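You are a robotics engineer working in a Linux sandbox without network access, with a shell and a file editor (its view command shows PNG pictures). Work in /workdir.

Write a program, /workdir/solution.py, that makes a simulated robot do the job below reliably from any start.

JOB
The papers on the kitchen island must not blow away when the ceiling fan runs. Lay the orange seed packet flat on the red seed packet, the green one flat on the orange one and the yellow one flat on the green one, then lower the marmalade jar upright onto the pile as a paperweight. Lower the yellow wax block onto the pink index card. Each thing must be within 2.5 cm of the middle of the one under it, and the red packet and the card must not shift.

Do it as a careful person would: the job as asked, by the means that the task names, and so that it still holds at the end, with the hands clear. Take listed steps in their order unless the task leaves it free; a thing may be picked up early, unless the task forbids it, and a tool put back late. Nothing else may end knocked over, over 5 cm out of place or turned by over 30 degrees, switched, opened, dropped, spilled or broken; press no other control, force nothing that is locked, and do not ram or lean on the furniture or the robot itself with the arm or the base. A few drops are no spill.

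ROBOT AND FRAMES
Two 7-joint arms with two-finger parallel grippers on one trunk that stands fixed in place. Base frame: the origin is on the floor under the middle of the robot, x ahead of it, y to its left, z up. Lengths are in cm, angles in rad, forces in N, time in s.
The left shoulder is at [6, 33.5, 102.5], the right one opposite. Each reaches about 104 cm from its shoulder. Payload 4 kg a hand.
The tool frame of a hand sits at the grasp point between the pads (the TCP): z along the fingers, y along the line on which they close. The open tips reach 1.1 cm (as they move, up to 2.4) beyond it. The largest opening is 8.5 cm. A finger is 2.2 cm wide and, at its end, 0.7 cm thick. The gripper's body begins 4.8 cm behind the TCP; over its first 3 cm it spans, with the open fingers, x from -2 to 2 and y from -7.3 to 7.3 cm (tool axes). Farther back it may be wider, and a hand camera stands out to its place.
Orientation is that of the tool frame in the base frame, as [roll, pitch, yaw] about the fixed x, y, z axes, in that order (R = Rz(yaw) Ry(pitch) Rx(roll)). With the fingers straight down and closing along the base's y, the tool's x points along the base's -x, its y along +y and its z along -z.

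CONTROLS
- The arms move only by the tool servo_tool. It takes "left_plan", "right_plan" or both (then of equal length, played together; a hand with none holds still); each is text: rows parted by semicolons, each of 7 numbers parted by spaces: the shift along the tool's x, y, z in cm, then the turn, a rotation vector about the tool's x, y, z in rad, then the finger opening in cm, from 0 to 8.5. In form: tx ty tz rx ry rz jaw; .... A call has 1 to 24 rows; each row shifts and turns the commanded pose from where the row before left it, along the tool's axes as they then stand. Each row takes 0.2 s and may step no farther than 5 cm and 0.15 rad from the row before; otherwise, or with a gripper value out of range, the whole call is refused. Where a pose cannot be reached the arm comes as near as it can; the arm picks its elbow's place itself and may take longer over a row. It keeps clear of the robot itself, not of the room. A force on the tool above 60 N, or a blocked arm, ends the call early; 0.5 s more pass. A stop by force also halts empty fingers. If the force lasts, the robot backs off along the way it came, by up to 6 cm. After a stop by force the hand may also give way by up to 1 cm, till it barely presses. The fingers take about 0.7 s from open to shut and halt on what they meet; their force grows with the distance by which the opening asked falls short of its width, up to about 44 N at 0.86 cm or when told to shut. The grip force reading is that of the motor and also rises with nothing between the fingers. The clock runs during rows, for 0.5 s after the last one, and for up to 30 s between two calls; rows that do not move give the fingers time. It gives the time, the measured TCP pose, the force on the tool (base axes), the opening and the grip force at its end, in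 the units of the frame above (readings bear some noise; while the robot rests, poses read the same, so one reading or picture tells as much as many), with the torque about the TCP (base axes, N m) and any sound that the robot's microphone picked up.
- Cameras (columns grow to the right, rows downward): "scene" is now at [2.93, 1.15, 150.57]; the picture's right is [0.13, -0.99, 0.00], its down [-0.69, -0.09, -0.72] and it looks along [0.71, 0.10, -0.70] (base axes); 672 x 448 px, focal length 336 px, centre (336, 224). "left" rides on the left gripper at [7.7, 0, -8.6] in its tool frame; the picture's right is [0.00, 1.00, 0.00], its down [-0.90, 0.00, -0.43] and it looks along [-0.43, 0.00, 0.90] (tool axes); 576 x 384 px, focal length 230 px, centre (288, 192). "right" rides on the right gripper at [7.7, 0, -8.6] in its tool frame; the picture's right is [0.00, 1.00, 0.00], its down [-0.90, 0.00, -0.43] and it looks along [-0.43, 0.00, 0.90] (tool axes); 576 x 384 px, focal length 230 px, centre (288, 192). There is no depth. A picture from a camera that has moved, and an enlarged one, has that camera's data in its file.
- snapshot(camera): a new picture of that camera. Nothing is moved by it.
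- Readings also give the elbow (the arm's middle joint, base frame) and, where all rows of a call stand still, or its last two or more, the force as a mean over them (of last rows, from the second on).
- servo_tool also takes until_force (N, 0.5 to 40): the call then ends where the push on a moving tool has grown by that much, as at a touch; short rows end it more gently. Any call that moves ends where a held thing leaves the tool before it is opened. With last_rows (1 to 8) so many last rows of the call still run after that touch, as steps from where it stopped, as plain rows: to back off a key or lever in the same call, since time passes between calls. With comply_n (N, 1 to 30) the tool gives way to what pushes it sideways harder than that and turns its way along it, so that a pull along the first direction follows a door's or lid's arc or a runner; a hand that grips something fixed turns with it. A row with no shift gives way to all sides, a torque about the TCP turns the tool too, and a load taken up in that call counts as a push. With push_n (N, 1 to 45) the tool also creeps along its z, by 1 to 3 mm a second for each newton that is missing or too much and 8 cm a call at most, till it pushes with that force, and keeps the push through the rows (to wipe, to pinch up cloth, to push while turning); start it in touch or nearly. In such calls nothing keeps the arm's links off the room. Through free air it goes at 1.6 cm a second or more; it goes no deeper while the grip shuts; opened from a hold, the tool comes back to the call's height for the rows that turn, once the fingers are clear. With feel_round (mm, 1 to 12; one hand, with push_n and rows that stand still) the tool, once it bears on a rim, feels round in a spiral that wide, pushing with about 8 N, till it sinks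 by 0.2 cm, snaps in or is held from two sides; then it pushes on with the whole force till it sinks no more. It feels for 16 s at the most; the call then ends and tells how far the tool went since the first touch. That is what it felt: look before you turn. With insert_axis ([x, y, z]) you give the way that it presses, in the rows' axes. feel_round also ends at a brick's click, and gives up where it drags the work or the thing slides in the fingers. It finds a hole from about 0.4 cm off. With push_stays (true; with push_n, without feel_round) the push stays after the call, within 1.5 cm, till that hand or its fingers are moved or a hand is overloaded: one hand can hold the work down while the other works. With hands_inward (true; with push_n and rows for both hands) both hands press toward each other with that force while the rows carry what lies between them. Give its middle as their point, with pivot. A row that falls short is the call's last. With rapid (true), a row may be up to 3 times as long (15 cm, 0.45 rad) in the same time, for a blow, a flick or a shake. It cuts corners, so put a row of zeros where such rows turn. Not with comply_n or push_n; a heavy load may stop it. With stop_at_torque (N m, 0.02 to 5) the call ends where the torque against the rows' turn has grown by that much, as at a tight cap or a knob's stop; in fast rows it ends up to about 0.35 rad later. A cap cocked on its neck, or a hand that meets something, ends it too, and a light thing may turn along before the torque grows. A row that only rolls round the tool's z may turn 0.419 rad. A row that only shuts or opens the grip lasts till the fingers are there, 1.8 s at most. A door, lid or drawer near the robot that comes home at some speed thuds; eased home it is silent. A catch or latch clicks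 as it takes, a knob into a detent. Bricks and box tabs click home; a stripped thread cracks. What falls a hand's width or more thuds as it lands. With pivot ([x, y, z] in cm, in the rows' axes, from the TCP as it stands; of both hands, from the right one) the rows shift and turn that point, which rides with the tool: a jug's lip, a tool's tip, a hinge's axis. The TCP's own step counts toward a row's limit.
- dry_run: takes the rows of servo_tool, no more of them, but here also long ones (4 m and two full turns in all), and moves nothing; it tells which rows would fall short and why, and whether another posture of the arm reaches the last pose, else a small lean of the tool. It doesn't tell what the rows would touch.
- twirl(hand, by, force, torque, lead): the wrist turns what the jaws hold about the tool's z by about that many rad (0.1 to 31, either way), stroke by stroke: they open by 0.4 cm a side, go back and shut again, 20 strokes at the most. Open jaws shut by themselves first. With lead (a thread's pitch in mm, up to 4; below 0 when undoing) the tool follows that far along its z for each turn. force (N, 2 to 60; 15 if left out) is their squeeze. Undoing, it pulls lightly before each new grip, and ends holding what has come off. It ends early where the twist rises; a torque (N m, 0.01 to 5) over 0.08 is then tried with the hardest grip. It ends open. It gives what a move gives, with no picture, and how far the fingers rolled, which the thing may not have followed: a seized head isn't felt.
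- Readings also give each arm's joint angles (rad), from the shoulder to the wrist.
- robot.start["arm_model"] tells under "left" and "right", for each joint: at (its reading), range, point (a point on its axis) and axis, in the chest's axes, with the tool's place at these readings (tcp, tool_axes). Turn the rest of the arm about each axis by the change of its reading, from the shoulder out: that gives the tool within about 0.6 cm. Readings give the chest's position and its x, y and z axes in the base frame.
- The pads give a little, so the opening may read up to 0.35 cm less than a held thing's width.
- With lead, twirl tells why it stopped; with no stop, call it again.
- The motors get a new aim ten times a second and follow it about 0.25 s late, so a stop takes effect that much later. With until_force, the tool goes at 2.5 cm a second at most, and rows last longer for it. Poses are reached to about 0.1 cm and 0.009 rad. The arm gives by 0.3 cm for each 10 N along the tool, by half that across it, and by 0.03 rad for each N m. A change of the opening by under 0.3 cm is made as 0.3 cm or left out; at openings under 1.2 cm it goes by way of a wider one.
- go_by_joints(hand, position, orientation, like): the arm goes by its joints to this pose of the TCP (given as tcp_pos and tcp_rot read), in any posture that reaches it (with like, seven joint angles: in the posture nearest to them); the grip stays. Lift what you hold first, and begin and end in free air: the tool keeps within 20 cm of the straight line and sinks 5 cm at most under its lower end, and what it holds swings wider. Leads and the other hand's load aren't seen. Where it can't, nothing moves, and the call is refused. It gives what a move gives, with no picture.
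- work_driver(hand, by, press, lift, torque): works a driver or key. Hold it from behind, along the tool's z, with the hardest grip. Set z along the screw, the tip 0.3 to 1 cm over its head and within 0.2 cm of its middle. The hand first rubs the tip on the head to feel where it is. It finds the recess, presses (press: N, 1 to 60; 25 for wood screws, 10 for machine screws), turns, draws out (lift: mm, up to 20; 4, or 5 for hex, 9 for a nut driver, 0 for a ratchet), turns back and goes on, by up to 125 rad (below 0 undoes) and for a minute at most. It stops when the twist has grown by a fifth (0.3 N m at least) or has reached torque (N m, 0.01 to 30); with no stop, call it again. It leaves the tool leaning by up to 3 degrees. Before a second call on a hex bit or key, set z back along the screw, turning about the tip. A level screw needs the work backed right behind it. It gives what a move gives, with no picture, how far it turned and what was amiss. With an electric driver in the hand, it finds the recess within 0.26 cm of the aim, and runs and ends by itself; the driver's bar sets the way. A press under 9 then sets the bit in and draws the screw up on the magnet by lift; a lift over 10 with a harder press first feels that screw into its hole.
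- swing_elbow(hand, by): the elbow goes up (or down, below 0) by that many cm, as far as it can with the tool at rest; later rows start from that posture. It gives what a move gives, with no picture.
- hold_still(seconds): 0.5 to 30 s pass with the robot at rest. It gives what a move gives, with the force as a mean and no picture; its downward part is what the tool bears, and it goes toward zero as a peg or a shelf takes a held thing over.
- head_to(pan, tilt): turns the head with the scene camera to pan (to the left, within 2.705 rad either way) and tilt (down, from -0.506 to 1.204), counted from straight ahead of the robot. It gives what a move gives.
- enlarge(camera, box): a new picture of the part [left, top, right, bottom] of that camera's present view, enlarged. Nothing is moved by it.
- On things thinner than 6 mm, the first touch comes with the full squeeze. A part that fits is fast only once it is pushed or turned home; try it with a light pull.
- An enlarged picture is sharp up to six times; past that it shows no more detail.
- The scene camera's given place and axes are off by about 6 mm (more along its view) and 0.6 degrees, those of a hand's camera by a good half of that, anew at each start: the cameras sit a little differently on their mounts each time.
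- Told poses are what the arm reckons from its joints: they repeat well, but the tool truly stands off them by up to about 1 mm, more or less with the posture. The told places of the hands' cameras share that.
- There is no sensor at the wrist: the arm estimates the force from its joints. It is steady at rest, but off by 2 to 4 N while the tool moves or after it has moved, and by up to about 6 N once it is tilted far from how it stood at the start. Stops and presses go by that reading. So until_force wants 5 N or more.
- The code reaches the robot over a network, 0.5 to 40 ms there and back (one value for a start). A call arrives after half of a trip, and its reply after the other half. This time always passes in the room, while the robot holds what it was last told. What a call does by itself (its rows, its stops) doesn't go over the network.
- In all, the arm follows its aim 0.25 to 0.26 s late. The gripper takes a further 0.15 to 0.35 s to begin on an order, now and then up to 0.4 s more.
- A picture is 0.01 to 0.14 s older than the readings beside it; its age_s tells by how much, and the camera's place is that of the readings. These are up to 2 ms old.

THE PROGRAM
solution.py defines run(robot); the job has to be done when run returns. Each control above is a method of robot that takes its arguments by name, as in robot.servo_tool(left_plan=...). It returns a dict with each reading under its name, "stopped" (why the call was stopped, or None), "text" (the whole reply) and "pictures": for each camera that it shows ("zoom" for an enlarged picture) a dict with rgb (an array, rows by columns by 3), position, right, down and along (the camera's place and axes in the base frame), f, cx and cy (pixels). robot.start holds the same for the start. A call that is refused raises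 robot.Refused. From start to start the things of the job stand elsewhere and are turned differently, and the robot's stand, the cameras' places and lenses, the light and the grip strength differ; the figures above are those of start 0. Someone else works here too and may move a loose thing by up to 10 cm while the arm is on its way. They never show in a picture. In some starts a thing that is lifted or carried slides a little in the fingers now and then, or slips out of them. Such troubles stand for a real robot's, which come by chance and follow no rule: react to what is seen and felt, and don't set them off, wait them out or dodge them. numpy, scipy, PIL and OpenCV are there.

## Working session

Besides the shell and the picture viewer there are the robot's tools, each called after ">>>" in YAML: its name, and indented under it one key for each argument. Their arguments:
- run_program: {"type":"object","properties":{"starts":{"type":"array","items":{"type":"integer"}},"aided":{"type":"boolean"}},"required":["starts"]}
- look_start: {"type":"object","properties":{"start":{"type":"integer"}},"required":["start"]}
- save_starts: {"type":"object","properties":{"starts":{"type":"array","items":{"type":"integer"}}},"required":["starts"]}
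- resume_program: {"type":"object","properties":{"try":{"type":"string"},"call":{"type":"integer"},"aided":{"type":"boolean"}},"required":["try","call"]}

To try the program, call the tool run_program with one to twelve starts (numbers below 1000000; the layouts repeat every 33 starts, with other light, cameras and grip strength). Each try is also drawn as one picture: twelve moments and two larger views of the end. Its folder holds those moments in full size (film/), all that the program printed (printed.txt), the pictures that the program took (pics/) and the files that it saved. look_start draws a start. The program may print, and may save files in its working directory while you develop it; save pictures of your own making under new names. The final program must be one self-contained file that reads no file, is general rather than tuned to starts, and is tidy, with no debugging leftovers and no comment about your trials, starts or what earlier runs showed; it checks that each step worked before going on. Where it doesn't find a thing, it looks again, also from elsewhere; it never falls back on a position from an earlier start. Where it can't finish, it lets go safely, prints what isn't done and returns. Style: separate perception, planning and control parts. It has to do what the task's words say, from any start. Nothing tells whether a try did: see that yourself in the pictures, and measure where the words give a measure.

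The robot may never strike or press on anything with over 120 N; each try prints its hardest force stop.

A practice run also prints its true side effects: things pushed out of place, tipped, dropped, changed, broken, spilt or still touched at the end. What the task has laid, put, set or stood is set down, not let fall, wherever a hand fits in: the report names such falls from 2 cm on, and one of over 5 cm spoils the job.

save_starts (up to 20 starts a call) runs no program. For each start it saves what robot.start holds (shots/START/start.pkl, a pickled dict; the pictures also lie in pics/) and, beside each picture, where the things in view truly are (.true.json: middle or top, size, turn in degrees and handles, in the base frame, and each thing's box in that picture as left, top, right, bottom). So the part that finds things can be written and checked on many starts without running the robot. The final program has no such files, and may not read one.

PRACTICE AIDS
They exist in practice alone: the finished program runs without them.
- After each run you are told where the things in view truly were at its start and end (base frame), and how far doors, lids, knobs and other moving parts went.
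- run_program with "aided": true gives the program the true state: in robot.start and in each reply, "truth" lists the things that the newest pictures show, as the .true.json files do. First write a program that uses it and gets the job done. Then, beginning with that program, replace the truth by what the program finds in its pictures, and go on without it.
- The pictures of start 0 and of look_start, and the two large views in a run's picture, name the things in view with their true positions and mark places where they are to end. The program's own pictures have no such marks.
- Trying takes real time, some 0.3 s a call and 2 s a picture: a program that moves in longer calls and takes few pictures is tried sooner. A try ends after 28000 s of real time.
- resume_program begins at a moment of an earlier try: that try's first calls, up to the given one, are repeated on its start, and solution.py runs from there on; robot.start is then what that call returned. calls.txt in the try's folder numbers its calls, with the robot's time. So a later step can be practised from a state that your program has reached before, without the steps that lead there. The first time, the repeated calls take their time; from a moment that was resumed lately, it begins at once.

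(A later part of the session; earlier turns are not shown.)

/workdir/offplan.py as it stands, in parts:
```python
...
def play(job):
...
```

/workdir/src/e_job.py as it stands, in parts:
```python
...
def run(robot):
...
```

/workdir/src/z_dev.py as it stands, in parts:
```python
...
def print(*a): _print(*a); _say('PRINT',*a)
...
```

```bash
cd /workdir; cat src/d_control.py; cat src/e_job.py
```

```text
# ======================================================================================
# Control
# ======================================================================================

TOUCH_FORCE = 6.0


class Setback(Exception):
    """A step did not work; it is worth looking and trying again."""


class Impasse(Exception):
    """The job cannot be finished."""


class Link:
    """The robot, with its latest readings."""

    def __init__(self, robot):
        self.robot = robot
        self.readings = dict(robot.start)

    def call(self, control, **arguments):
        try:
            reply = getattr(self.robot, control)(**arguments)
        except self.robot.Refused as refusal:
            raise Setback(f"{control} was refused: {refusal}") from refusal
        self.readings.update(reply)
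        return reply

    def picture(self, camera, box=None):
        if box is None:
            return self.call("snapshot", camera=camera)["pictures"][camera]
        return self.call("enlarge", camera=camera, box=[int(v) for v in box])["pictures"]["zoom"]


class Arm:
    """One arm, moved between poses in the base frame."""

    def __init__(self, link, side):
        self.link, self.side = link, side
        self.opening = WIDE_OPEN
        self.pose = self.measured_pose(0.0)

    @property
    def width(self):
        return self.link.readings[f"{self.side}_width"]

    @property
    def holding(self):
        return self.width > self.opening + 0.3

    def measured_frame(self):
        readings = self.link.readings
        return (np.array(readings[f"{self.side}_tcp_pos"], float),
                Rotation.from_euler("xyz", readings[f"{self.side}_tcp_rot"]).as_matrix())

    def measured_pose(self, near_heading):
        position, axes = self.measured_frame()
        heading = near_heading + wrap(np.arctan2(axes[0, 1], -axes[1, 1]) - near_heading)
        return np.array([*position, heading, np.arcsin(axes[2, 0])])

    def is_at(self, pose, distance=0.5, angle=0.05):
        error = pose - self.pose
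        return np.linalg.norm(error[:3]) < distance and np.abs(error[3:]).max() < angle

    def _plan(self, poses):
        """Arguments for the rows that lead through the poses."""
        axes = tool_axes(poses)
        shifts = np.einsum("kji,kj->ki", axes[:-1], np.diff(poses[:, :3], axis=0))
        turns = Rotation.from_matrix(axes[:-1].swapaxes(1, 2) @ axes[1:]).as_rotvec()
        rows = (" ".join(f"{v:.5f}" for v in (*shift, *turn, self.opening))
                for shift, turn in zip(shifts, turns))
        return {f"{self.side}_plan": "; ".join(rows)}

    def _play(self, poses, **options):
        """Run through the poses, the first being the present one. Returns why it stopped early."""
        for first in range(0, len(poses) - 1, 24):
            part = poses[first:first + 25]
            stopped = self.link.call("servo_tool", **self._plan(part), **options)["stopped"]
            self.pose = part[-1].copy()
            measured = self.measured_pose(part[len(part) // 2, HEADING])
            if stopped or not self.is_at(measured, 1.0, 0.05):
                if not np.allclose(part[0, 3:], part[-1, 3:]):
                    self.pose[3:] = measured[3:]
                self.pose[:3] = measured[:3]
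                return stopped or "out of reach"
        return None

    def can_follow(self, path):
        poses = subdivide([self.pose, *path], 20.0, 1.0)[:25]
        return "fall short" not in self.link.call("dry_run", **self._plan(poses))["text"]

    def glide(self, path, speed, settle=0):
        """Move along a path at up to `speed` cm/s and rest for some rows. Returns why it stopped early."""
        poses = subdivide([self.pose, *path], 0.2 * speed, min(0.13, 0.007 * speed))
        return self._play(np.vstack([poses, *[poses[-1]] * settle]))

    def follow(self, path, speed=20.0, settle=0):
        stopped = self.glide(path, speed, settle)
        if stopped:
            raise Setback(f"the {self.side} arm did not get there: {stopped}")

    def jump(self, pose):
        """Go by the joints to a pose high over everything, into the posture with the elbow on top."""
        orientation = Rotation.from_matrix(tool_axes(pose)).as_euler("xyz")
        reply = self.link.call("go_by_joints", hand=self.side, position=pose[:3].tolist(),
                               orientation=orientation.tolist(),
                               like=arm_posture(self.side, pose)[1].tolist())
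        self.pose = pose.copy()
        if reply["stopped"] or not self.is_at(self.measured_pose(pose[HEADING]), 0.8, 0.05):
            self.pose = self.measured_pose(pose[HEADING])
            raise Setback(f"the {self.side} arm did not get there: {reply['stopped']}")

    def feel_down(self, lowest, step=0.15):
        """Sink to the TCP height `lowest`. Returns whether something was touched on the way.

        The force reading wanders, so a stop counts only once another push gets no farther.
        """
        while True:
            start = self.pose[Z]
            poses = subdivide([self.pose, raised(self.pose, min(lowest - start, 0))], step, 1.0)
            if not self._play(poses, until_force=TOUCH_FORCE):
                return False
            if self.pose[Z] > start - 0.25:
                return True

    def set_jaws(self, opening):
        self.opening = opening
        self._play(np.tile(self.pose, (6, 1)))


# ======================================================================================
# The job
# ======================================================================================

GOOD_OFFSET = 2.0  # of the 2.5 allowed; the rest is for the error of measuring
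WORST_OFFSET = 2.35  # at which a step that was already passed is done again
FINE = 0.55  # doubt under which a thing's place is known well enough to work near it
EASY = 9.0  # cost of a transfer above which it pays to make room first
ATTEMPTS = 45


class Job:
    def __init__(self, robot):
        self.link = Link(robot)
        self.arms = {side: Arm(self.link, side) for side in SIDES}
        self.world = World()
        self.eyes = Eyes(self.link, self.world)
        self.load, self.carrier, self.grip_width = None, None, None
        self.done = {}  # the name of each thing that is in place, and of what it lies on
        self.failed_grips = []
        self.misses = 0  # grips in a row that did not get hold of anything
        self.doubted = set()  # bases that were searched for because they did not show past a load

    # ---- Getting about

    def travel(self, arm, pose, settle=0):
        """Take an empty hand to a pose among the things."""
        path = free_path(self.world, arm.side, arm.pose, pose, arm.opening)
        if path is None:
            path = [raised(end, over(self.world.top + 14.0, end[Z])) for end in (arm.pose, pose)] + [pose]
        arm.follow(path, settle=settle)

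    def soar(self, arm, pose):
        """Take an empty hand to a pose high over all things."""
        if arm.pose[Z] < self.world.top + LOOK_HEIGHT - 1.0:
            self.travel(arm, look_pose(self.world, arm.side, arm.pose[:2]))
        if arm.is_at(pose, 1.5, 0.06):
            return
        if not arm.is_at(pose, 12.0, 0.4):
            with suppress(Setback):
                return arm.jump(pose)
        arm.follow([pose])

    def parked(self, side):
        return self.arms[side].is_at(park_pose(self.world, side), 4.0, 0.2)

    def park(self, keep=None):
        for side, arm in self.arms.items():
            if side != keep and not self.parked(side):
                self.soar(arm, park_pose(self.world, side))

    def nearest_side(self, xy):
        """The hand to look at a place with: the nearer one, unless the other is at work and near."""
        def effort(side):
            distance = np.linalg.norm(xy - shoulder_of(side)[:2])
            return 0.1 * distance + over(distance, 80.0) + 3.0 * self.parked(side)
        return min(SIDES, key=effort)

    # ---- Looking

    def look(self, arm):
        """Bring the world up to date from a hand's camera. Returns the names of the things seen."""
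        seen = self.eyes.look(arm, self.load and self.load.name)
        things = self.world.things
        for name, base in reversed(self.done.items()):
            if things[base].lost and not things[name].lost:  # it is hidden under what lies on it
                things[base] = replace(things[base], xy=things[name].xy, doubt=things[name].doubt)
                self.world.settle(self.load and self.load.name)
        return seen

    def look_over(self, xy, side=None):
        """Look down on a place. A hand's camera is first calibrated against the bare island."""
        side = side or self.nearest_side(xy)
        self.park(keep=side)
        middle = self.world.corners.mean(0)
        for spot in (middle, middle + [0, 12.0], middle - [0, 12.0], middle + [8.0, 0]):
            if not self.eyes.calibrated(side):
                self.soar(self.arms[side], look_pose(self.world, side, spot))
                self.look(self.arms[side])
        self.soar(self.arms[side], look_pose(self.world, side, xy))
        return self.look(self.arms[side])

    def measure(self, name, side, aside):
        """Look at a thing from over it or `aside` cm beside it. Returns whether it was seen well."""
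        for _ in range(2):
            if name not in self.world.things:
                return False
            xy = self.world.things[name].xy
            side = side or self.nearest_side(xy)
            ahead = xy - shoulder_of(side)[:2]
            across = turned(ahead, np.pi / 2) / np.linalg.norm(ahead)
            across *= 1 if self.world.inset(xy + 10 * across) > self.world.inset(xy - 10 * across) else -1
            if name not in self.look_over(xy + aside * across, side):
                return False
            if self.world.things[name].doubt < FINE:
                return True
        return False

    def inspect(self, name, side=None):
        """Measure a thing with a hand's camera, and search for it if it is not where it was."""
        thing = self.world.things.get(name)
        on_pile = name == JAR and thing is not None and thing.z > self.world.top + 0.5
        for aside in (14.0, -14.0, 0.0) if on_pile else (0.0, 12.0, -12.0):
            if self.measure(name, side, aside):
                return
        self.park()
        self.eyes.survey([name])
        if self.measure(name, side, 0.0):
            return
        low, high = self.world.corners.min(0), self.world.corners.max(0)
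        for across, ahead in product((0.85, 0.5, 0.15), (0.3, 0.75)):
            if name in self.look_over(low + (high - low) * [ahead, across]) \
                    and (self.world.things[name].doubt < FINE or self.measure(name, side, 0.0)):
                return
        raise Impasse(f"the {name} is not to be found")

    def unsure(self):
        """The uncovered things whose place is not known well."""
        things = self.world.things
        return [name for name in SIZES if name not in things
                or (things[name].doubt >= FINE and not self.world.lying_on(name))]

    def locate_all(self):
        for name in SIZES:
            if name in self.unsure():
                self.inspect(name)

    def feel_top(self):
        """Measure the island's height by touching a bare spot."""
        tilt = np.radians(15)
        for spot in free_spots(self.world, JAR, self.world.things[ORANGE].xy):
            side = self.nearest_side(spot.xy)
            pose = np.array([*spot.xy, self.world.top + tip_drop(WIDE_OPEN, tilt),
                             look_pose(self.world, side, spot.xy)[HEADING], tilt])
            if pose_costs(self.world, side, pose[None], 4.0)[0] > 1.0:
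                continue
            self.look_over(spot.xy, side)
            if np.isinf(pose_costs(self.world, side, pose[None], 4.0)[0]):
                continue
            arm = self.arms[side]
            self.travel(arm, raised(pose, 2.0))
            if arm.feel_down(pose[Z] - 3.0):
                self.world.top += arm.pose[Z] - pose[Z]
                self.world.settle()
            arm.follow([raised(arm.pose, 2.5)], speed=8.0)
            return

    # ---- Taking

    def goal(self, name, target):
        """Where a thing is to go. The target is a goal or the name of the thing to set it on."""
        if isinstance(target, Goal):
            return target
        base = self.world.things[target]
        return Goal(base.xy, base.top, None if name == JAR else base.yaw)

    def bias(self, grip):
        """Extra cost of a grip: for leaving the present pose, or because it did not work before."""
        change = np.abs(grip.pose - self.arms[grip.side].pose)
        cost = 0.0 if change[:2].max() < 0.6 and change[3:].max() < 0.06 else 0.4
        for other in self.failed_grips:
            change = np.abs(grip.pose - other.pose)
            if other.side == grip.side and change[:3].max() < 1.5 and change[3:].max() < 0.1:
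                cost += 3.0
        return cost + 0.5 * self.parked(grip.side)

    def line_up(self, name, target):
        """Bring a hand just over a thing, following it by sight. Returns the grip to be made."""
        watcher = None
        for _ in range(8):
            thing, goal = self.world.things[name], self.goal(name, target)
            grip = transfer(self.world, name, goal, self.bias)
            if grip is None:
                raise Setback(f"there is no free grip on the {name}")
            arm, hover = self.arms[grip.side], hover_over(thing, grip.pose)
            if watcher is not arm:
                self.inspect(name, grip.side)
                watcher = arm
            elif not arm.is_at(hover, 0.7, 0.06):
                self.travel(arm, hover, settle=2)
                if name not in self.look(arm):
                    watcher = None
            else:
                release = delivery(self.world, grip.side, grip.pose, Load.of(thing, grip.pose), goal)
                if arm.can_follow([grip.pose, *release.path, release.pose]):
                    return grip
                self.failed_grips.append(grip)
            if self.unsure():
                self.locate_all()
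                watcher = None
        raise Setback(f"the hand could not be lined up with the {name}")

    def reach_down(self, arm, thing, grip):
        """Lower the open fingers round a thing. Returns whether they got there."""
        if not thing.flat:
            return not arm.feel_down(grip.pose[Z], step=0.4) or arm.pose[Z] < grip.pose[Z] + 0.4
        tips = tip_drop(WIDE_OPEN, grip.pose[TILT])
        arm.feel_down(self.world.top + tips - 0.5)
        arm.pose[Z] = arm.measured_pose(0.0)[Z] if grip.level > self.world.top else arm.pose[Z]
        height = arm.pose[Z] - tips
        if height > grip.level + 0.7:
            return False
        if grip.level > self.world.top:  # up from what was touched, to shut just over the level
            floors = [self.world.top] + [other.top for other in self.world.others(thing.name)]
            floor = min(floors, key=lambda top: abs(top - height))
            growth = tip_drop(thing.size[1], grip.pose[TILT]) - tips
            arm.follow([raised(arm.pose, grip.level - floor + growth + 0.08)], speed=2.0, settle=1)
        return True

    def take(self, name, grip):
        arm, thing = self.arms[grip.side], self.world.things[name]
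        arm.follow([hover_over(thing, grip.pose)], speed=5.0, settle=1)
        if self.reach_down(arm, thing, grip):
            arm.set_jaws(SQUEEZE[name])
        if not arm.holding:
            self.failed_grips.append(grip)
            self.misses += 1
            self.let_go(arm, thing)
            raise Setback(f"the fingers did not get hold of the {name}")
        load = Load.of(thing, arm.measured_pose(arm.pose[HEADING]))
        self.load = replace(load, offset=load.offset * [1, 0], turn=0.0)
        self.carrier, self.grip_width, self.misses = arm, arm.width, 0

    # ---- Carrying and setting down

    def load_has_slid(self):
        return self.carrier.width < self.grip_width - 0.35

    def load_is_over_something(self):
        rim = self.load.thing_at(self.carrier.pose).footprint()
        return any(other.gap(rim).min() < (10.0 if other.lost else 0.3)
                   for other in self.world.others(self.load.name))

    def check_load(self):
        """Make sure that the load is still held, and look. Returns the names of the things seen."""
        arm, name = self.carrier, self.load.name
        if not arm.holding:
            raise Setback(f"the {name} slipped out of the fingers")
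        if self.load_has_slid():  # find its underside by touch
            level = self.world.level_under(self.load.thing_at(arm.pose))
            arm.feel_down(level + self.load.drop, step=0.2)
            self.load, self.grip_width = replace(self.load, drop=arm.pose[Z] - level), arm.width
            if not self.load_is_over_something():
                raise Setback(f"the {name} slid down in the fingers")
            arm.follow([raised(arm.pose, CARRY_CLEARANCE)], speed=5.0, settle=1)
        self.world.things[name] = self.load.thing_at(arm.pose)
        seen = self.look(arm)
        if name in seen and name != JAR:  # the fingers hide too much of the jar's lid
            measured = Load.of(self.world.things[name], arm.measured_pose(arm.pose[HEADING]))
            self.load = replace(measured, drop=self.load.drop)
        return seen

    def carry(self, path):
        """Take the load along a path, up to where it is felt to slide, and check on it there."""
        arm, name = self.carrier, self.load.name
        for leg in carry_legs(self.world, self.load, [arm.pose, *path]) if name == JAR else [path]:
            stopped = arm.glide(leg, speed=12.0, settle=1)
            if self.load_has_slid():
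                break
            if stopped:
                raise Setback(f"the {name} did not get there: {stopped}")
        return self.check_load()

    def plan_delivery(self, target):
        arm, name = self.carrier, self.load.name
        release = delivery(self.world, arm.side, arm.pose, self.load, self.goal(name, target))
        if release is None:
            raise Setback(f"there is no free way for the {name}")
        return release

    def sight_base(self, base):
        """Carry the load to just short of its base and make sure that this is still there."""
        for _ in range(2):
            path = vantage(self.world, self.carrier.pose, self.load, self.plan_delivery(base),
                           self.world.things[base])
            if path is None or base in self.carry(path):
                return
            if self.carrier.is_at(path[-1]):
                break
        if base not in self.doubted:
            self.doubted.add(base)
            self.world.things[base].doubt = np.inf

    def deliver(self, target):
        """Bring the load over its target, following that by sight, and set it down."""
        arm, name = self.carrier, self.load.name
        self.carry([raised(arm.pose, CARRY_CLEARANCE)])
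        if target in SIZES:
            self.sight_base(target)
        for _ in range(6):
            for other in {target, JAR} & set(SIZES) - {name}:
                if self.world.things[other].lost:
                    raise Setback(f"the {other} is not to be seen where it was")
            miss = self.goal(name, target).xy - self.load.thing_at(arm.pose).xy
            if np.linalg.norm(miss) < 1.0:
                arm.follow([arm.pose + np.append(miss, [0, 0, 0])], speed=5.0, settle=1)
                self.set_down()
                return
            self.carry(self.plan_delivery(target).path)
        raise Setback(f"the {name} could not be brought to its place")

    def put_aside(self):
        """Get rid of the load: where it is if the island is bare there, or else at a free spot."""
        arm = self.carrier
        with suppress(Setback):
            if arm.holding and self.load_is_over_something():
                releases = (delivery(self.world, arm.side, arm.pose, self.load, spot)
                            for spot in free_spots(self.world, self.load.name, arm.pose[:2]))
                release = min(filter(None, releases), key=lambda move: move.cost, default=None)
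                if release:
                    self.carry(release.path)
        self.set_down()

    def set_down(self):
        """Lower the load until it is borne, and let go."""
        arm, thing = self.carrier, self.load.thing_at(self.carrier.pose)
        if arm.holding:
            lowest = self.world.level_under(thing) + self.load.drop - (0.8 if thing.flat else 2.0)
            if arm.feel_down(lowest, step=0.2) and thing.flat:
                arm.glide([raised(arm.pose, 0.12)], speed=2.0)  # or the tips would drag what is below
        self.load = self.carrier = None
        self.world.lay(thing)
        self.let_go(arm, self.world.things[thing.name])

    def let_go(self, arm, thing):
        """Open the fingers and draw them up clear of a thing, which then wants measuring."""
        thing.doubt = 1.0
        if arm.opening < WIDE_OPEN:
            arm.set_jaws(WIDE_OPEN)
        clear = hover_over(thing, arm.pose)
        if clear[Z] > arm.pose[Z]:
            arm.follow([clear], speed=7.0)

    def move(self, name, target):
        self.take(name, self.line_up(name, target))
        self.deliver(target)

    def slide(self, name, stroke):
        """Slide a thing with the shut fingertips to where it can be taken."""
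        arm, start = self.arms[stroke.side], self.world.things[name].xy
        self.inspect(name, stroke.side)
        self.travel(arm, hover_over(self.world.things[name], stroke.pose), settle=2)
        self.look(arm)
        thing = self.world.things[name]
        if thing.lost or np.linalg.norm(thing.xy - start) > 1.0:
            raise Setback(f"the {name} is no longer where it was")
        arm.follow([raised(stroke.pose, 2.0)], speed=5.0)
        arm.set_jaws(SLIDE_OPENING)
        touched = arm.feel_down(stroke.pose[Z] - 0.6)
        pressing = stroke.level > thing.z
        if touched or not pressing:
            pose = raised(arm.pose, -0.15 if pressing else 0.2) if touched else raised(stroke.pose, 0.15)
            shift = stroke.path[0] - stroke.pose
            arm.follow([pose], speed=2.0, settle=1)
            arm.glide([pose + shift], speed=3.0, settle=1)
            thing.xy = start + shift[:2] * (1 if pressing else 1 - 1.8 / np.linalg.norm(shift))
        arm.glide([raised(arm.pose, 2.5)], speed=5.0)
        self.misses = 0
        self.world.lay(thing)
        self.let_go(arm, self.world.things[name])

    # ---- The steps

    def in_place(self, name, base):
        thing, under = self.world.things[name], self.world.things[base]
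        limit = WORST_OFFSET if name in self.done else GOOD_OFFSET
        return np.linalg.norm(thing.xy - under.xy) < limit and abs(thing.z - under.top) < 0.1

    def clear_away(self, name):
        """Move a thing to a free spot, or at least slide it to where it can be taken."""
        for spot in free_spots(self.world, name, self.world.things[name].xy):
            if transfer(self.world, name, spot):
                return self.move(name, spot)
        return self.loosen(name)

    def loosen(self, name):
        stroke = slide(self.world, name) if name != JAR else None
        if stroke is None:
            raise Impasse(f"there is no way to take the {name}")
        self.slide(name, stroke)

    def advance(self, name, base):
        """Set a thing on its base or, where that is too hard as things lie, make it easier."""
        for cover in self.world.lying_on(name) + self.world.lying_on(base):
            if cover.name != name:
                return self.clear_away(cover.name)
        goal = self.goal(name, base)
        grip = transfer(self.world, name, goal)
        if grip is None or grip.cost > EASY:
            movable = [other for other, _ in STEPS if other != name and other not in self.done]
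            aside = detour(self.world, name, goal, movable, grip.cost - 1.0 if grip else np.inf)
            if aside:
                return self.move(*aside)
        if grip is None or (self.misses > 1 and name != JAR and slide(self.world, name)):
            return self.loosen(name)
        return self.move(name, base)

    def persist(self, action):
        """Repeat an action until it reports success, with empty hands at the start of each go."""
        for _ in range(ATTEMPTS):
            try:
                if self.load:
                    self.put_aside()
                if action():
                    return
            except Setback as setback:
                print(f"Setback: {setback}")
        raise Impasse("too many setbacks")

    def prepare(self):
        self.park()
        if self.world.corners is None and not self.eyes.map_island():
            raise Impasse("the island is not to be found")
        self.eyes.survey(self.unsure())
        self.locate_all()
        self.feel_top()
        return True

    def proceed(self):
        """Check the steps in their order and work on the first that does not hold.

        Returns whether they all hold.
        """
        self.locate_all()
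        done = {}
        for name, base in STEPS:
            if not self.in_place(name, base):
                self.done = done
                self.advance(name, base)
                return False
            done[name] = base
        self.done = done
        return True

    def work(self):
        self.persist(self.prepare)
        self.persist(self.proceed)
        self.world.things[JAR].doubt = 1.0  # a last look at the pile
        self.persist(self.proceed)

    def withdraw(self):
        with suppress(Setback):
            if self.load:
                self.put_aside()
        with suppress(Setback):
            self.park()


def run(robot):
    job = Job(robot)
    try:
        job.work()
    except Impasse as impasse:
        print(f"Giving up: {impasse}")
    finally:
        job.withdraw()
    for name, base in STEPS:
        if name not in job.done or not job.in_place(name, base):
            print(f"Not done: the {name} is not on the {base}")
```

```bash
cd /workdir; cat src/b_see.py; cat src/z_dev.py
```

```text
# ======================================================================================
# Perception
# ======================================================================================

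WOOD = np.array([0.80, 0.64, 0.54])  # pictures are balanced so that the island has this colour
# Middle hue and its spread in degrees, least saturation and least chroma, after balancing.
PAINTS = {RED: (4, 9, 0.28, 0.22), ORANGE: (29, 8, 0.39, 0.33), GREEN: (115, 45, 0.14, 0.07),
          YELLOW: (49, 13, 0.3, 0.26), BLOCK: (49, 13, 0.3, 0.26), JAR: (49, 13, 0.28, 0.24),
          CARD: (-28, 20, 0.12, 0.11)}
BRIGHT_RED = 0.9  # the red channel of the light paints, which overexposure cuts off first
FINGERTIP = np.array([0.8, WIDE_OPEN / 2, 0.95])  # its corner in a hand's picture, tool frame
FINE_DOUBT, ROUGH_DOUBT = 0.006, 0.025  # error per cm of distance, with and without calibration
SEARCH_RADIUS = 14.0


def ramp(value, middle, half_width):
    return np.clip(0.5 + (value - middle) / (2 * half_width), 0, 1)


def disc(radius):
    return cv2.getStructuringElement(cv2.MORPH_ELLIPSE, (2 * radius + 1,) * 2)


def hue_saturation_value(rgb):
    return cv2.split(cv2.cvtColor(rgb.astype(np.float32), cv2.COLOR_RGB2HSV))


def wood_like(rgb):
    hue, saturation, value = hue_saturation_value(rgb)
    return (np.abs(hue - 22) < 11) & (np.abs(saturation - 0.37) < 0.19) & (value > 0.3)


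class Camera:
    """The geometry of one picture."""

    def __init__(self, picture):
        self.eye = np.array(picture["position"], float)
        self.axes = np.array([picture[axis] for axis in ("right", "down", "along")], float)
        self.focal, self.centre = picture["f"], np.array([picture["cx"], picture["cy"]]) - 0.5
        self.shape = picture["rgb"].shape[:2]
        self.pixels = np.stack(np.meshgrid(np.arange(self.shape[1]), np.arange(self.shape[0])), -1)

    def depth(self, points):
        return (points - self.eye) @ self.axes[2]

    def project(self, points):
        local = (points - self.eye) @ self.axes.T
        return self.centre + self.focal * local[..., :2] / np.maximum(local[..., 2:], 1e-3)

    def rays(self, pixels):
        return at_height((pixels - self.centre) / self.focal, 1.0) @ self.axes

    def on_level(self, pixels, z):
        rays = self.rays(pixels)
        return (self.eye + rays * (z - self.eye[2]) / np.minimum(rays[..., 2:], -1e-3))[..., :2]

    def sample(self, image, points):
        """An image's values where points show; NaN outside the picture."""
        columns, rows = np.moveaxis(self.project(points), -1, 0)
        return ndimage.map_coordinates(image, [rows, columns], order=1, cval=np.nan)

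    def silhouette(self, thing):
        rim = thing.footprint()
        points = np.vstack([at_height(rim, z) for z in np.linspace(thing.z, thing.top, 6)])
        pixels = self.project(points[self.depth(points) > 1.0])
        mask = np.zeros(self.shape, np.uint8)
        if len(pixels) > 2:
            cv2.fillConvexPoly(mask, cv2.convexHull(pixels.round().astype(np.int32)), 1)
        return cv2.dilate(mask, disc(3)) > 0


class View(Camera):
    """A picture with its colours balanced on the island's wood."""

    def __init__(self, picture, world, doubt):
        super().__init__(picture)
        self.doubt = doubt
        rgb = cv2.GaussianBlur(picture["rgb"].astype(np.float32) / 255, (0, 0), 0.7)
        inside = world.inset(self.on_level(self.pixels[::4, ::4], world.top)) > 2.0
        wood = rgb[::4, ::4][inside & wood_like(rgb[::4, ::4])]
        overexposed = ramp(rgb[..., 0], 0.965, 0.015)
        if len(wood) > 100:
            rgb *= WOOD / np.median(wood, 0)
        self.hue, self.saturation, self.value = hue_saturation_value(rgb)
        # Where the red channel is cut off, the true hue lies between the read one and a redder one.
        redder = rgb.copy()
        redder[..., 0] = np.maximum(1.16 * rgb[..., 1:].max(2), np.maximum(rgb[..., 0], BRIGHT_RED))
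        self.hue_leeway = overexposed * wrap(hue_saturation_value(redder)[0] - self.hue, 360)
        drab = (self.value < 0.3) | ((self.saturation < 0.12) & (self.value < 0.8) & (overexposed == 0))
        drab = cv2.morphologyEx(drab.astype(np.uint8), cv2.MORPH_CLOSE, disc(2))
        self.hand = cv2.morphologyEx(drab, cv2.MORPH_OPEN, np.ones((7, 7), np.uint8))
        self.shade = np.where(cv2.dilate(self.hand, disc(3)), np.nan, rgb.mean(2) + 0.05)

    def evidence(self, name, others):
        """How much each pixel has a thing's colour, from 0 to 1; NaN where it cannot be told."""
        hue, spread, saturation, chroma = PAINTS[name]
        miss = wrap(hue - self.hue, 360)
        if name != RED:
            miss -= np.clip(miss, np.minimum(self.hue_leeway, 0), np.maximum(self.hue_leeway, 0))
        paint = np.minimum.reduce([ramp(-np.abs(miss), -spread, 2.5),
                                   ramp(self.saturation, saturation, 0.04),
                                   ramp(self.saturation * self.value, chroma, 0.04)])
        paint = cv2.morphologyEx(paint, cv2.MORPH_CLOSE, disc(3))  # fills the printed lines
        paint[cv2.dilate(self.hand, disc(2)) > 0] = np.nan
        for other in others:
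            paint[self.silhouette(other)] = np.nan
        return paint


def find_island(picture, top):
    """The corners of the island's top: the region of reddish tan that best fills a rectangle."""
    camera = Camera(picture)
    ground = camera.on_level(camera.pixels, top)
    areas = camera.depth(at_height(ground, top)) ** 3 / camera.focal ** 2 / (camera.eye[2] - top)
    rgb = cv2.GaussianBlur(picture["rgb"].astype(np.float32) / 255, (0, 0), 1.2)
    redness = np.log((rgb[..., 0] + 0.01) / (rgb[..., 1] + 0.01))
    tan = wood_like(rgb) & (np.linalg.norm(ground, axis=-1) < 130.0)
    best, best_score = None, 0.0
    for least in np.arange(0.12, 0.34, 0.02):
        mask = cv2.morphologyEx((tan & (redness > least)).astype(np.uint8), cv2.MORPH_OPEN, disc(2))
        labels, count = ndimage.label(mask)
        for label, area in enumerate(ndimage.sum(areas, labels, range(1, count + 1)), 1):
            if area > 1500.0:
                frame = cv2.minAreaRect(ground[labels == label].astype(np.float32))
                score = area - 0.6 * np.prod(frame[1])
                if score > best_score:
                    best, best_score = cv2.boxPoints(frame).astype(float), score
    return best


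def mount_error(view, tcp, axes):
    """How far a hand's camera sits from its told place, in tool axes, going by the open fingertips.

    None where a fingertip does not stand out from what lies behind it.
    """
    corners = tcp + FINGERTIP * [[1, -1, 1], [1, 1, 1]] @ axes.T
    hand, window, tips = view.pixels[view.hand > 0], 0.12 * view.focal, []
    for expected, inward in zip(view.project(corners), (1, -1)):
        near = hand[np.abs(hand - expected).max(1) < window]
        if len(near) == 0:
            return None
        lead = near @ [inward, -1]
        tips.append(near[lead >= lead.max() - 1].mean(0))
        if np.abs(tips[-1] - expected).max() > 0.75 * window:
            return None
    if abs(tips[0][1] - tips[1][1]) > 3.0:
        return None
    rays = view.rays(np.array(tips))
    eye = (corners - rays * WIDE_OPEN / np.linalg.norm(rays[0] - rays[1])).mean(0)
    return (eye - view.eye) @ axes


@dataclass
class Sighting:
    thing: Thing
    shown: float  # share of the outline that is in plain view
    match: float  # share of that which the picture bears out

    def meets(self, shown, match):
        return self.shown > shown and self.match > match

    @property
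    def merit(self):
        return self.match + 0.3 * self.shown


def outline(camera, thing, xy, yaw, spacing):
    """Points and normals round a thing, or the jar's lid, as a camera sees it at one or many poses."""
    rim, normals = rim_of(thing.name, spacing)
    low = thing.z
    if thing.name == JAR:
        rim, low = normals * LID_RADIUS, thing.top - LID_HEIGHT
    yaw = np.asarray(yaw)[..., None]
    rim, normals = xy[..., None, :] + turned(rim, yaw), turned(normals, yaw)
    near_side = ((camera.eye[:2] - rim) * normals).sum(-1) > 0
    return at_height(rim, np.where(near_side, low, thing.top)), at_height(normals, 0.0)


def find_edges(view, evidence, points, normals, reach):
    """For each normal: how far along it the colour ends (or NaN), and whether it is in plain view."""
    steps = np.linspace(-reach, reach, 25)
    profiles = view.sample(evidence, points[:, None] + steps[:, None] * normals[:, None])
    known = np.isfinite(profiles)
    last = np.argmax(np.cumsum(np.where(known, profiles - 0.5, 0), 1), 1).clip(0, len(steps) - 2)
    inner, outer = (profiles[np.arange(len(points)), k] for k in (last, last + 1))
    share = (inner - 0.5) / np.where((inner > 0.5) & (outer <= 0.5), inner - outer, np.nan)
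    return steps[last] + share * (steps[1] - steps[0]), known[:, 6:19].all(1)


def likeness(view, evidence, thing):
    """How well a thing's top looks the part: its colour, and print on a packet but not on wax."""
    def on_top(image, points):
        return view.sample(image, at_height(thing.xy + turned(points, thing.yaw), thing.top))

    rim, normals = rim_of(thing.name, 1.0)
    border = on_top(evidence, normals * (LID_RADIUS - 0.5) if thing.name == JAR
                    else rim * (1 - 2.0 / thing.size[:2]))
    score = min(np.nanmean(border) / 0.85, 1.0) if np.isfinite(border).any() else 1.0
    middle = np.meshgrid(*(np.arange(-0.28 * side, 0.29 * side, 0.4) for side in thing.size[:2]))
    shades = on_top(view.shade + 0 * evidence, np.stack(middle, -1))
    changes = np.abs(np.diff(shades, axis=0)) / shades[1:]
    if thing.name in (YELLOW, BLOCK) and np.isfinite(changes).mean() > 0.5:
        printed = ramp(np.nanmean(changes), 0.028, 0.014)
        score *= 1 - 0.3 * (printed if thing.name == BLOCK else 1 - printed) ** 2
    return score


def fit(view, evidence, guess):
    """Draw a thing's outline onto the nearby edges of its colour."""
    thing, swell = replace(guess), 0.0
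    sight = at_height(thing.xy, thing.top) - view.eye
    tolerance = 0.15 + 1.5 * np.linalg.norm(sight) / view.focal
    stiffness = np.diag([0.3, 0.3, 5.0, 8.0])
    for reach in (1.5, 1.5, 1.1, 0.8, 0.8, 0.8):
        points, normals = outline(view, thing, thing.xy, thing.yaw, 0.5)
        misses, shown = find_edges(view, evidence, points + swell * normals, normals, reach)
        levers = (turned(points[:, :2] - thing.xy, np.pi / 2) * normals[:, :2]).sum(1)
        found = np.isfinite(misses)
        slopes = np.column_stack([normals[:, :2], levers, np.ones(len(levers))])[found]
        step = np.zeros(4)
        for scale in np.array([2.0, 1.0, 0.5, 0.5]) * tolerance * reach:
            weighted = slopes.T / (1 + ((misses[found] - slopes @ step) / scale) ** 2)
            step = np.linalg.solve(weighted @ slopes + stiffness,
                                   weighted @ misses[found] - stiffness[3] * swell)
        thing.xy, thing.yaw = thing.xy + step[:2], thing.yaw + step[2]
        swell = np.clip(swell + step[3], -tolerance, tolerance)
    match = (np.abs(misses[shown]) < tolerance).sum() / max(shown.sum(), 1)
    weakest = np.linalg.eigvalsh(normals[shown, :2].T @ normals[shown, :2])[0] / len(shown)
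    share = min(shown.mean(), 4 * weakest)  # edges that all run one way do not fix a place
    thing.doubt = view.doubt * (sight @ sight) / -sight[2] / max(share * match, 0.1)
    return Sighting(thing, share, match * likeness(view, evidence, thing))


def search(view, evidence, guess, places):
    """Sightings of a thing at the few places that suit it best."""
    nearby = turned([1.8, 0], np.arange(6) * np.pi / 3)
    painted = np.nan_to_num(view.sample(evidence, at_height(places[:, None] + nearby, guess.top)))
    places = places[painted.mean(1) > 0.2]
    yaws = [0.0] if guess.name == JAR else np.radians(np.arange(0, 180, 12))
    xy, yaw = np.repeat(places, len(yaws), 0), np.tile(yaws, len(places))
    points, normals = outline(view, guess, xy, yaw, 1.4)
    inner, outer = (np.nan_to_num(view.sample(evidence, points + side * normals) - 0.5).mean(1)
                    for side in (-1.0, 0.8))
    scores, sightings = inner - outer, []
    while len(sightings) < 4 and scores.max(initial=0) > 0.25:
        best = np.argmax(scores)
        sightings.append(fit(view, evidence, replace(guess, xy=xy[best], yaw=yaw[best])))
        scores[np.linalg.norm(xy - xy[best], axis=1) < 3.0] = 0
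    return sightings


def obstructions(thing, world):
    """The things that may hide a thing or be mistaken for it."""
    return [other for other in world.others(thing.name) if not other.lost
            and (other.top > thing.top + 0.25 or PAINTS[other.name][0] == PAINTS[thing.name][0])]


def note(world, sighting):
    """Take a sighting over, unless the thing's place is known better and it has not moved."""
    new, old = sighting.thing, world.things.get(sighting.thing.name)
    if old is None or new.doubt < max(old.doubt, 0.45) \
            or np.linalg.norm(new.xy - old.xy) > 2.5 * new.doubt:
        world.things[new.name] = new


def follow_things(world, view):
    """Check each thing at its known place, top down.

    Returns the names of those that are there and of those that plainly are not.
    """
    seen, missing = set(), set()
    for thing in sorted(world.things.values(), key=lambda thing: -thing.top):
        if thing.top < view.eye[2] - 4.0:
            evidence = view.evidence(thing.name, obstructions(thing, world))
            sighting = fit(view, evidence, thing)
            if sighting.meets(0.3, 0.8):
                note(world, sighting)
                seen.add(thing.name)
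            elif sighting.shown > 0.5 and likeness(view, evidence, thing) < 0.4:
                missing.add(thing.name)
    return seen, missing


def find_things(world, view, names, missing=()):
    """Search for things, taking the clearest first. Returns the names of those found."""
    def sightings(name):
        thing = world.things.get(name) or Thing(name, np.zeros(2), 0.0, world.top, np.inf)
        if thing.top > view.eye[2] - 4.0:
            return
        places = world.places(0.8)
        gone = thing.lost or name in missing
        if not gone:
            places = places[np.linalg.norm(places - thing.xy, axis=1) < SEARCH_RADIUS]
        for sighting in search(view, view.evidence(name, obstructions(thing, world)), thing, places):
            stayed = np.linalg.norm(sighting.thing.xy - thing.xy) < 2.5
            if sighting.meets(0.45, 0.62 if stayed or gone else 0.8) \
                    or (thing.flat and sighting.meets(0.3, 0.87)):
                yield sighting

    found = set()
    while True:
        options = [sighting for name in sorted(names - found) for sighting in sightings(name)]
        if not options:
            return found
        best = max(options, key=lambda sighting: sighting.merit)
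        note(world, best)
        found.add(best.thing.name)


class Eyes:
    """Keeps the world up to date from the cameras."""

    def __init__(self, link, world):
        self.link, self.world = link, world
        self.mount_errors = {side: [] for side in SIDES}

    def calibrated(self, side):
        return bool(self.mount_errors[side])

    def look(self, arm, held=None):
        """Look with a hand's camera. Returns the names of the things seen."""
        view = View(self.link.picture(arm.side), self.world, ROUGH_DOUBT)
        tcp, axes = arm.measured_frame()
        error = mount_error(view, tcp, axes) if arm.opening == WIDE_OPEN else None
        if error is not None:
            self.mount_errors[arm.side].append(error)
        if self.calibrated(arm.side):
            view.eye += axes @ np.median(self.mount_errors[arm.side], 0)
            view.doubt = FINE_DOUBT
        seen, missing = follow_things(self.world, view)
        found = find_things(self.world, view, set(SIZES) - seen, missing)
        self.world.settle(held)
        if found:  # what has moved may now lie at another height, and hide other things
            seen, missing = follow_things(self.world, view)
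        for name in missing - found:
            self.world.things[name].doubt = np.inf
        self.world.settle(held)
        return seen | found

    def map_island(self):
        """Find the island and turn the head to it. Returns whether it was found."""
        for pan in (0.0, 0.6, -0.6):
            self.link.call("head_to", pan=pan, tilt=0.8)
            picture = self.link.picture("scene")
            corners = find_island(picture, self.world.top)
            if corners is not None:
                sight = at_height(corners.mean(0), self.world.top) - picture["position"]
                self.link.call("head_to", pan=float(np.arctan2(sight[1], sight[0])),
                               tilt=float(np.arctan2(-sight[2], np.hypot(*sight[:2]))))
                centred = find_island(self.link.picture("scene"), self.world.top)
                self.world.corners = corners if centred is None else centred
                return True
        return False

    def survey(self, names):
        """Find roughly where things are with the head's camera."""
        camera = Camera(self.link.picture("scene"))
        pixels = camera.project(np.vstack([at_height(self.world.corners, self.world.top + rise)
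                                           for rise in (-4.0, 12.0)]))
        box = np.clip([pixels.min(0), pixels.max(0)], 0, camera.shape[::-1]).ravel()
        fresh = replace(self.world, things={})
        found = find_things(fresh, View(self.link.picture("scene", box), fresh, ROUGH_DOUBT), set(SIZES))
        self.world.things.update({name: fresh.things[name] for name in names if name in found})
        self.world.settle()


# ---- development hooks
import pickle, copy, time, traceback
np.set_printoptions(precision=2,suppress=True,linewidth=170)
_J=[]; _LOG=[]; _TR=[]
def _say(*a): _TR.append('%6.1f '%_J[0].link.readings['time_s']+' '.join(str(x) for x in a))
_print=print
def print(*a): _print(*a); _say('PRINT',*a)
_ji=Job.__init__
def _init(self,robot): _ji(self,robot); _J.append(self)
Job.__init__=_init
_pic=Link.picture
def _picture(self,camera,box=None):
    p=_pic(self,camera,box); j=_J[0]
    _LOG.append(dict(cam=camera,box=box,pic={k:v for k,v in p.items() if k!='rgb'},png=cv2.imencode('.png',p['rgb'])[1],
        read={k:v for k,v in self.readings.items() if k not in('pictures','text','arm_model')},
        world=dict(top=j.world.top,corners=j.world.corners,things={n:dict(vars(t)) for n,t in copy.deepcopy(j.world.things).items()}),
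        loads={j.carrier.side:dict(vars(j.load))} if j.load else {},done=list(j.done),pose={s:a.pose.copy() for s,a in j.arms.items()},opening={s:a.opening for s,a in j.arms.items()},
        cal=copy.deepcopy(j.eyes.mount_errors)))
    return p
Link.picture=_picture
def _trace(cls,name,fmt):
    f=getattr(cls,name)
    def g(self,*a,**k):
        r=f(self,*a,**k); _say(name,fmt(self,r,*a,**k)); return r
    setattr(cls,name,g)
def _p(p): return '(%.2f %.2f %.2f h%.0f t%.0f)'%(p[0],p[1],p[2]-88,np.degrees(p[3]),np.degrees(p[4]))
def _st(a):
    e=a.measured_pose(a.pose[3])-a.pose; R=a.link.readings
    return '%s %s err %s F %s w %.2f g %.0f'%(a.side[0],_p(a.pose),e[:3],R[a.side+'_ft_force'],a.width,R[a.side+'_grip_force'])
def _w(j,seen):
    old=_LOG[-1]['world']['things']; out=[]
    for n,t in j.world.things.items():
        d=np.linalg.norm(t.xy-old[n]['xy']) if n in old else 99
        out.append(n[:3]+('*' if n in seen else '')+('(LOST)' if t.lost else '(%.1f)'%t.doubt)+(' MOVED %.1f %s z%.1f'%(d,t.xy,t.z-88) if d>1 and (n not in old or old[n]['doubt']<1.1 or d>4) else ''))
    return ' '.join(out)
_trace(Arm,'feel_down',lambda s,r,lowest,**k:'%s low %.2f %s'%(r,lowest-88,_st(s)))
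_trace(Arm,'set_jaws',lambda s,r,o:'%.1f %s'%(o,_st(s)))
_trace(Arm,'glide',lambda s,r,p,*a,**k:'%d %s %s'%(len(p),_st(s),r or ''))
_trace(Arm,'jump',lambda s,r,p:_st(s))
_trace(Arm,'can_follow',lambda s,r,p:'%s %s'%(r,'' if r else s.link.readings['text']))
_trace(Job,'line_up',lambda s,r,n,g:'%s %s cost %.1f level %.1f'%(n,_p(r.pose),r.cost,r.level-s.world.top))
_trace(Job,'check_load',lambda s,r:'%s off %s turn %.0f drop %.2f'%(s.load.name,s.load.offset,np.degrees(wrap(s.load.turn,np.pi)),s.load.drop))
_trace(Job,'feel_top',lambda s,r:'%.2f'%s.world.top)
_trace(Job,'slide',lambda s,r,n,p:'SLID %s'%n)
_adv=Job.advance
def _advance(s,n,b):
    T=s.world.things
    _say('ADVANCE',n,'|',' '.join('%s %.2f z%.1f'%(m[:3],np.linalg.norm(T[m].xy-T[c].xy),T[m].z-s.world.top) for m,c in STEPS if m in s.done or m==n),'|',T[n].xy,T[b].xy); return _adv(s,n,b)
Job.advance=_advance
_van=vantage
def vantage(w,st,l,r,b):
    p=_van(w,st,l,r,b); _say('VANTAGE',None if p is None else '%s share %.2f'%(turned((p[-1]-r.path[-1])[:2],-p[-1][3]),visible_share(p[-1],l,b))); return p
_trace(Job,'look',lambda s,r,a:'#%d %s %s'%(len(_LOG)-1,a.side[0],_w(s,r)))
_trace(Eyes,'survey',lambda s,r,n:'#%d %s'%(len(_LOG)-1,_w(s,())))
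_detour=detour
def detour(*a):
    r=_detour(*a); _say('DETOUR',r); return r
#FAULTS
_run=run
def run(robot):
    t=time.process_time()
    try: _run(robot)
    except Exception: _TR.append(traceback.format_exc()); raise
    finally:
        _say('cpu %.0f pics %d'%(time.process_time()-t,len(_LOG)))
        pickle.dump(_LOG,open('log.pkl','wb')); open('trace.txt','w').write('\n'.join(_TR)+'\n')
```

```bash
cd /workdir; cat offplan.py; cat lib.py; cat tmp/ed.py; cat tmp/show.py; cat tmp/vis.py; cat summ.py
```

```text
import json,sys,time
exec(open('src/a_models.py').read()); exec(open('src/c_plan.py').read())
np.set_printoptions(precision=1,suppress=True,linewidth=160)
from multiprocessing import Pool
import pickle
NAMES={'carrot seed packet':ORANGE,'tomato seed packet':RED,'bean seed packet':GREEN,'corn seed packet':YELLOW,'marmalade jar':JAR,'beeswax block':BLOCK,'batch card':CARD}
exec(open('src/b_see.py').read())
def from_truth(t):
    n=NAMES[t['name']]
    return Thing(n,np.array(t['centre'][:2]),np.radians(t['yaw']+(90 if n in PACKETS else 0)),88.0,.1)
def layout(s):
    w=World()
    for c in ['scene','left','right']:
        for t in json.load(open(f'shots/{s}/pics/000_{c}.true.json'))['things']:
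            if t['name'] in NAMES: w.things[NAMES[t['name']]]=from_truth(t)
    P=np.array([t.xy for t in w.things.values()]); lo=P.min(0)-5; hi=P.max(0)+5
    mid=(lo+hi)/2; half=np.maximum((hi-lo)/2,[21,37]); lo=mid-half; hi=mid+half
    w.corners=np.array([[lo[0],lo[1]],[hi[0],lo[1]],[hi[0],hi[1]],[lo[0],hi[1]]])
    return w
def disturb(w,n,rng):
    for _ in range(50):
        t=replace(w.things[n]); t.xy=t.xy+turned([rng.uniform(4,10),0],rng.uniform(0,7))
        if w.inset(t.footprint()).min()>0 and min(o.gap(t.footprint()).min() for o in w.others(n))>.5: w.things[n]=t; return
def play(job):
    s,mode,seed=job; rng=np.random.default_rng(seed*100+s)
    w=layout(s); out=[]; t0=time.time(); done=[]; worst=0
    if mode=='move': disturb(w,list(SIZES)[rng.integers(7)],rng)
    dropper=PACKETS[1+rng.integers(3)] if mode=='drop' else None
    def mv(n,goal,base=None):
        nonlocal dropper
        g=transfer(w,n,goal); L=Load.of(w.things[n],g.pose); d=delivery(w,g.side,g.pose,L,goal)
        v=base and vantage(w,raised(g.pose,2.2),L,d,w.things[base])
        fp=free_path(w,g.side,look_pose(w,g.side,w.things[n].xy),hover_over(w.things[n],g.pose),8.5)
        t=L.thing_at(d.pose)
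        out.append('%s%s %s c%.1f t%.0f o%.0f%s%s%s%s|'%(n[:3],'' if base else '>spot',g.side[0],g.cost,np.degrees(g.pose[4]),L.offset[0],' HIGH%.1f'%(d.path[0][2]-L.drop-88) if d.path[0][2]-L.drop>92.2 else '',
            (' v%.0f'%np.linalg.norm((v[-1]-d.path[-1])[:2]) if v else ' NOVANT') if base else '','' if fp else ' NOPATH',' up' if t.flat and g.level>88 else ''))
        if n==dropper and base:
            for _ in range(50):
                u=replace(t,xy=t.xy+turned([rng.uniform(2,10),0],rng.uniform(0,7)),yaw=t.yaw+rng.normal()*.2)
                if w.inset(u.xy)>4 and min(o.gap(u.footprint()).min() for o in w.others(n) if not o.flat)>2: break
            dropper=None; out.append('DROP%s'%turned(u.xy-t.xy,-t.yaw)); w.lay(u); return False
        w.lay(t); return True
    for n,b in STEPS:
      for k in range(6):
        B=w.things[b]; goal=Goal(B.xy,B.top,None if n==JAR else B.yaw); t1=time.time()
        g=transfer(w,n,goal); a=None
        if g is None or g.cost>9: a=detour(w,n,goal,[o for o,_ in STEPS if o!=n and o not in done],g.cost-1 if g else np.inf)
        sl=slide(w,n) if g is None and not a and n!=JAR else None
        worst=max(worst,time.time()-t1)
        if a: out.append('(%s)'%(g and round(g.cost,1))); mv(*a)
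        elif g:
            if mv(n,goal,b): break
        elif sl:
            sh=(sl.path[0]-sl.pose)[:2]; push=sl.level==w.things[n].z
            if push: sh*=1-1.8/np.linalg.norm(sh)
            out.append('%s%.1f'%('PUSH' if push else 'SLIDE',np.linalg.norm(sh))); w.lay(replace(w.things[n],xy=w.things[n].xy+sh))
        else: out.append('IMPASSE '+n); return '%d/%d '%(s,seed)+' '.join(out)
      else: out.append('LOOP '+n)
      done.append(n)
    return '%d/%d %.0fs '%(s,seed,worst)+' '.join(out)
if __name__=='__main__':
    for r in Pool(2).imap(play,[(s,sys.argv[1],k) for k in range(int(sys.argv[2])) for s in range(33)]): print(r,flush=True)
exec(open('/workdir/src/a_models.py').read()+open('/workdir/src/b_see.py').read()+open('/workdir/src/c_plan.py').read())
from data import *
np.set_printoptions(precision=2,suppress=True,linewidth=170)
def from_truth(t):
    n=NAMES[t['name']]
    return Thing(n,np.array(t['centre'][:2]),np.radians(t['yaw']+(90 if n in PACKETS else 0)),t['centre'][2]-SIZES[n][2]/2)
def truth_of(ts): return {NAMES[t['name']]:from_truth(t) for t in ts if t['name'] in NAMES}
def draw(view,things,col=(0,255,0),im=None):
    if im is None: im=np.ascontiguousarray((view.rgb[...,::-1]*255).astype(np.uint8))
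    for t in things:
        P,_=outline(view,t,t.xy,t.yaw,0.5)
        for u,v in view.project(P)[view.depth(P)>1].clip(-9,2000): cv2.circle(im,(int(round(u)),int(round(v))),1,col,-1)
    return im
def sheet(ims,cols=3,size=(576,384),out='tmp/m.png'):
    ims=[cv2.resize(i,size) for i in ims]
    while len(ims)%cols: ims.append(ims[0]*0)
    cv2.imwrite(out,np.vstack([np.hstack(ims[i:i+cols]) for i in range(0,len(ims),cols)]))

def sub(path,pairs):
    s=open(path).read()
    for a,b in pairs:
        assert s.count(a)==1,(path,a,s.count(a))
        s=s.replace(a,b)
    open(path,'w').write(s)
def cut(path,a,b,new):
    s=open(path).read(); i=s.index(a); j=s.index(b,i) if b else len(s); open(path,'w').write(s[:i]+new+s[j:])
import sys,pickle,cv2,numpy as np
ims=[]
for a in sys.argv[1:]:
    r,k=a.split(':'); e=pickle.load(open(f'runs/{r}/log.pkl','rb'))[int(k)]
    im=np.ascontiguousarray(cv2.resize(cv2.imdecode(e['png'],1)[...,::-1],(576,384))); cv2.putText(im,a,(3,14),0,0.5,(0,255,0),1); ims.append(im)
while len(ims)%3: ims.append(ims[0]*0)
cv2.imwrite('tmp/m.png',np.vstack([np.hstack(ims[i:i+3]) for i in range(0,len(ims),3)]))
import sys; sys.path.insert(0,'.')
from lib import *
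ims=[]
for a in sys.argv[1:]:
    r,k,n=a.split(':'); n=[x for x in SIZES if x.startswith(n)][0]
    L=pickle.load(open(f'runs/{r}/log.pkl','rb')); e=L[int(k)]; dec=lambda e:dict(e['pic'],rgb=cv2.imdecode(e['png'],1))
    w=World(e['world']['top'],e['world']['corners'],{m:Thing(m,b['xy'],b['yaw'],b['z']) for m,b in e['world']['things'].items()})
    v=View(dec(e),w,.006); t=w.things.get(n) or Thing(n,np.zeros(2),0,88.); ev=v.evidence(n,obstructions(t,w)); S=fit(v,ev,t)
    print(a,S, 'likeness',likeness(v,ev,S.thing),[(s.thing.xy,round(s.shown,2),round(s.match,2)) for s in search(v,ev,t,w.places(.8))])
    im=np.ascontiguousarray(dec(e)['rgb'][...,::-1]); ims+=[im,draw(v,[S.thing],(0,0,255),draw(v,[t],im=np.repeat((np.nan_to_num(ev,nan=.5)*255).astype(np.uint8)[...,None],3,2)))]
sheet(ims,2 if len(ims)<6 else 4,(576,384) if len(ims)<6 else (420,280))
import pickle,json,glob,sys
for s in range(40):
    try: d=pickle.load(open(f'shots/{s}/start.pkl','rb'))
    except: continue
    T={}
    for c in ['scene','left','right']:
        for t in json.load(open(f'shots/{s}/pics/000_{c}.true.json'))['things']:
            T.setdefault(t['name'],t)
            if 'box' in t: T[t['name']].setdefault('seen',[]).append(c[0])
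    print(s,d['left_tcp_pos'],d['right_tcp_pos'],d['head pan, tilt'],d['pictures']['scene']['position'],d['pictures']['scene']['f'],d['pictures']['left']['f'], d['chest position'])
    for n,t in T.items(): print('    ',n,t['centre'],t['size'],t['yaw'],t['foot_top_z'],t.get('seen'))
```

```bash
cd /workdir; cat > tmp/prof.py <<'E'
import sys; sys.argv=['x']
exec(open('offplan.py').read().split("if __name__")[0])
import cProfile,pstats
cProfile.run("print(play((25,'plain',0)))",'tmp/prof')
pstats.Stats('tmp/prof').sort_stats('cumtime').print_stats(18)
E
OMP_NUM_THREADS=1 python3 tmp/prof.py | cut -c1-200
```

```text
25/0 29s (16.4) mar>spot l c0.1 t0 o-0| ora l c0.8 t0 o0 v4| gre l c0.7 t0 o0 v4| yel l c0.6 t0 o0 v4| mar r c0.5 t0 o0 v4| wax r c1.3 t0 o0 v4|
Sun Dec 27 17:02:46 2026    tmp/prof

         14371427 function calls (14371417 primitive calls) in 31.510 seconds

   Ordered by: cumulative time
   List reduced from 232 to 18 due to restriction <18>

   ncalls  tottime  percall  cumtime  percall filename:lineno(function)
        1    0.000    0.000   31.532   31.532 {built-in method builtins.exec}
        1    0.000    0.000   31.532   31.532 <string>:1(<module>)
        1    0.000    0.000   31.532   31.532 <string>:24(play)
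       70    0.021    0.000   30.907    0.442 <string>:236(transfer)
        1    0.001    0.001   28.129   28.129 <string>:324(detour)
      228    0.007    0.000   24.373    0.107 <string>:197(delivery)
      248    0.052    0.000   24.093    0.097 <string>:149(carry_path)
    20277    0.179    0.000   24.039    0.001 <string>:130(path_cost)
    21497    9.679    0.000   21.759    0.001 <string>:49(room)
   187240    4.226    0.000    6.205    0.000 <string>:102(gap)
     3231    0.288    0.000    5.831    0.002 <string>:178(releases)
     3371    0.065    0.000    3.890    0.001 <string>:69(pose_costs)
   252170    2.101    0.000    3.289    0.000 <string>:45(turned)
    27128    0.401    0.000    3.209    0.000 <string>:39(strain)
   126903    3.071    0.000    3.071    0.000 {method 'nonzero' of 'numpy.ndarray' objects}
    27128    0.903    0.000    2.529    0.000 <string>:247(arm_posture)
```

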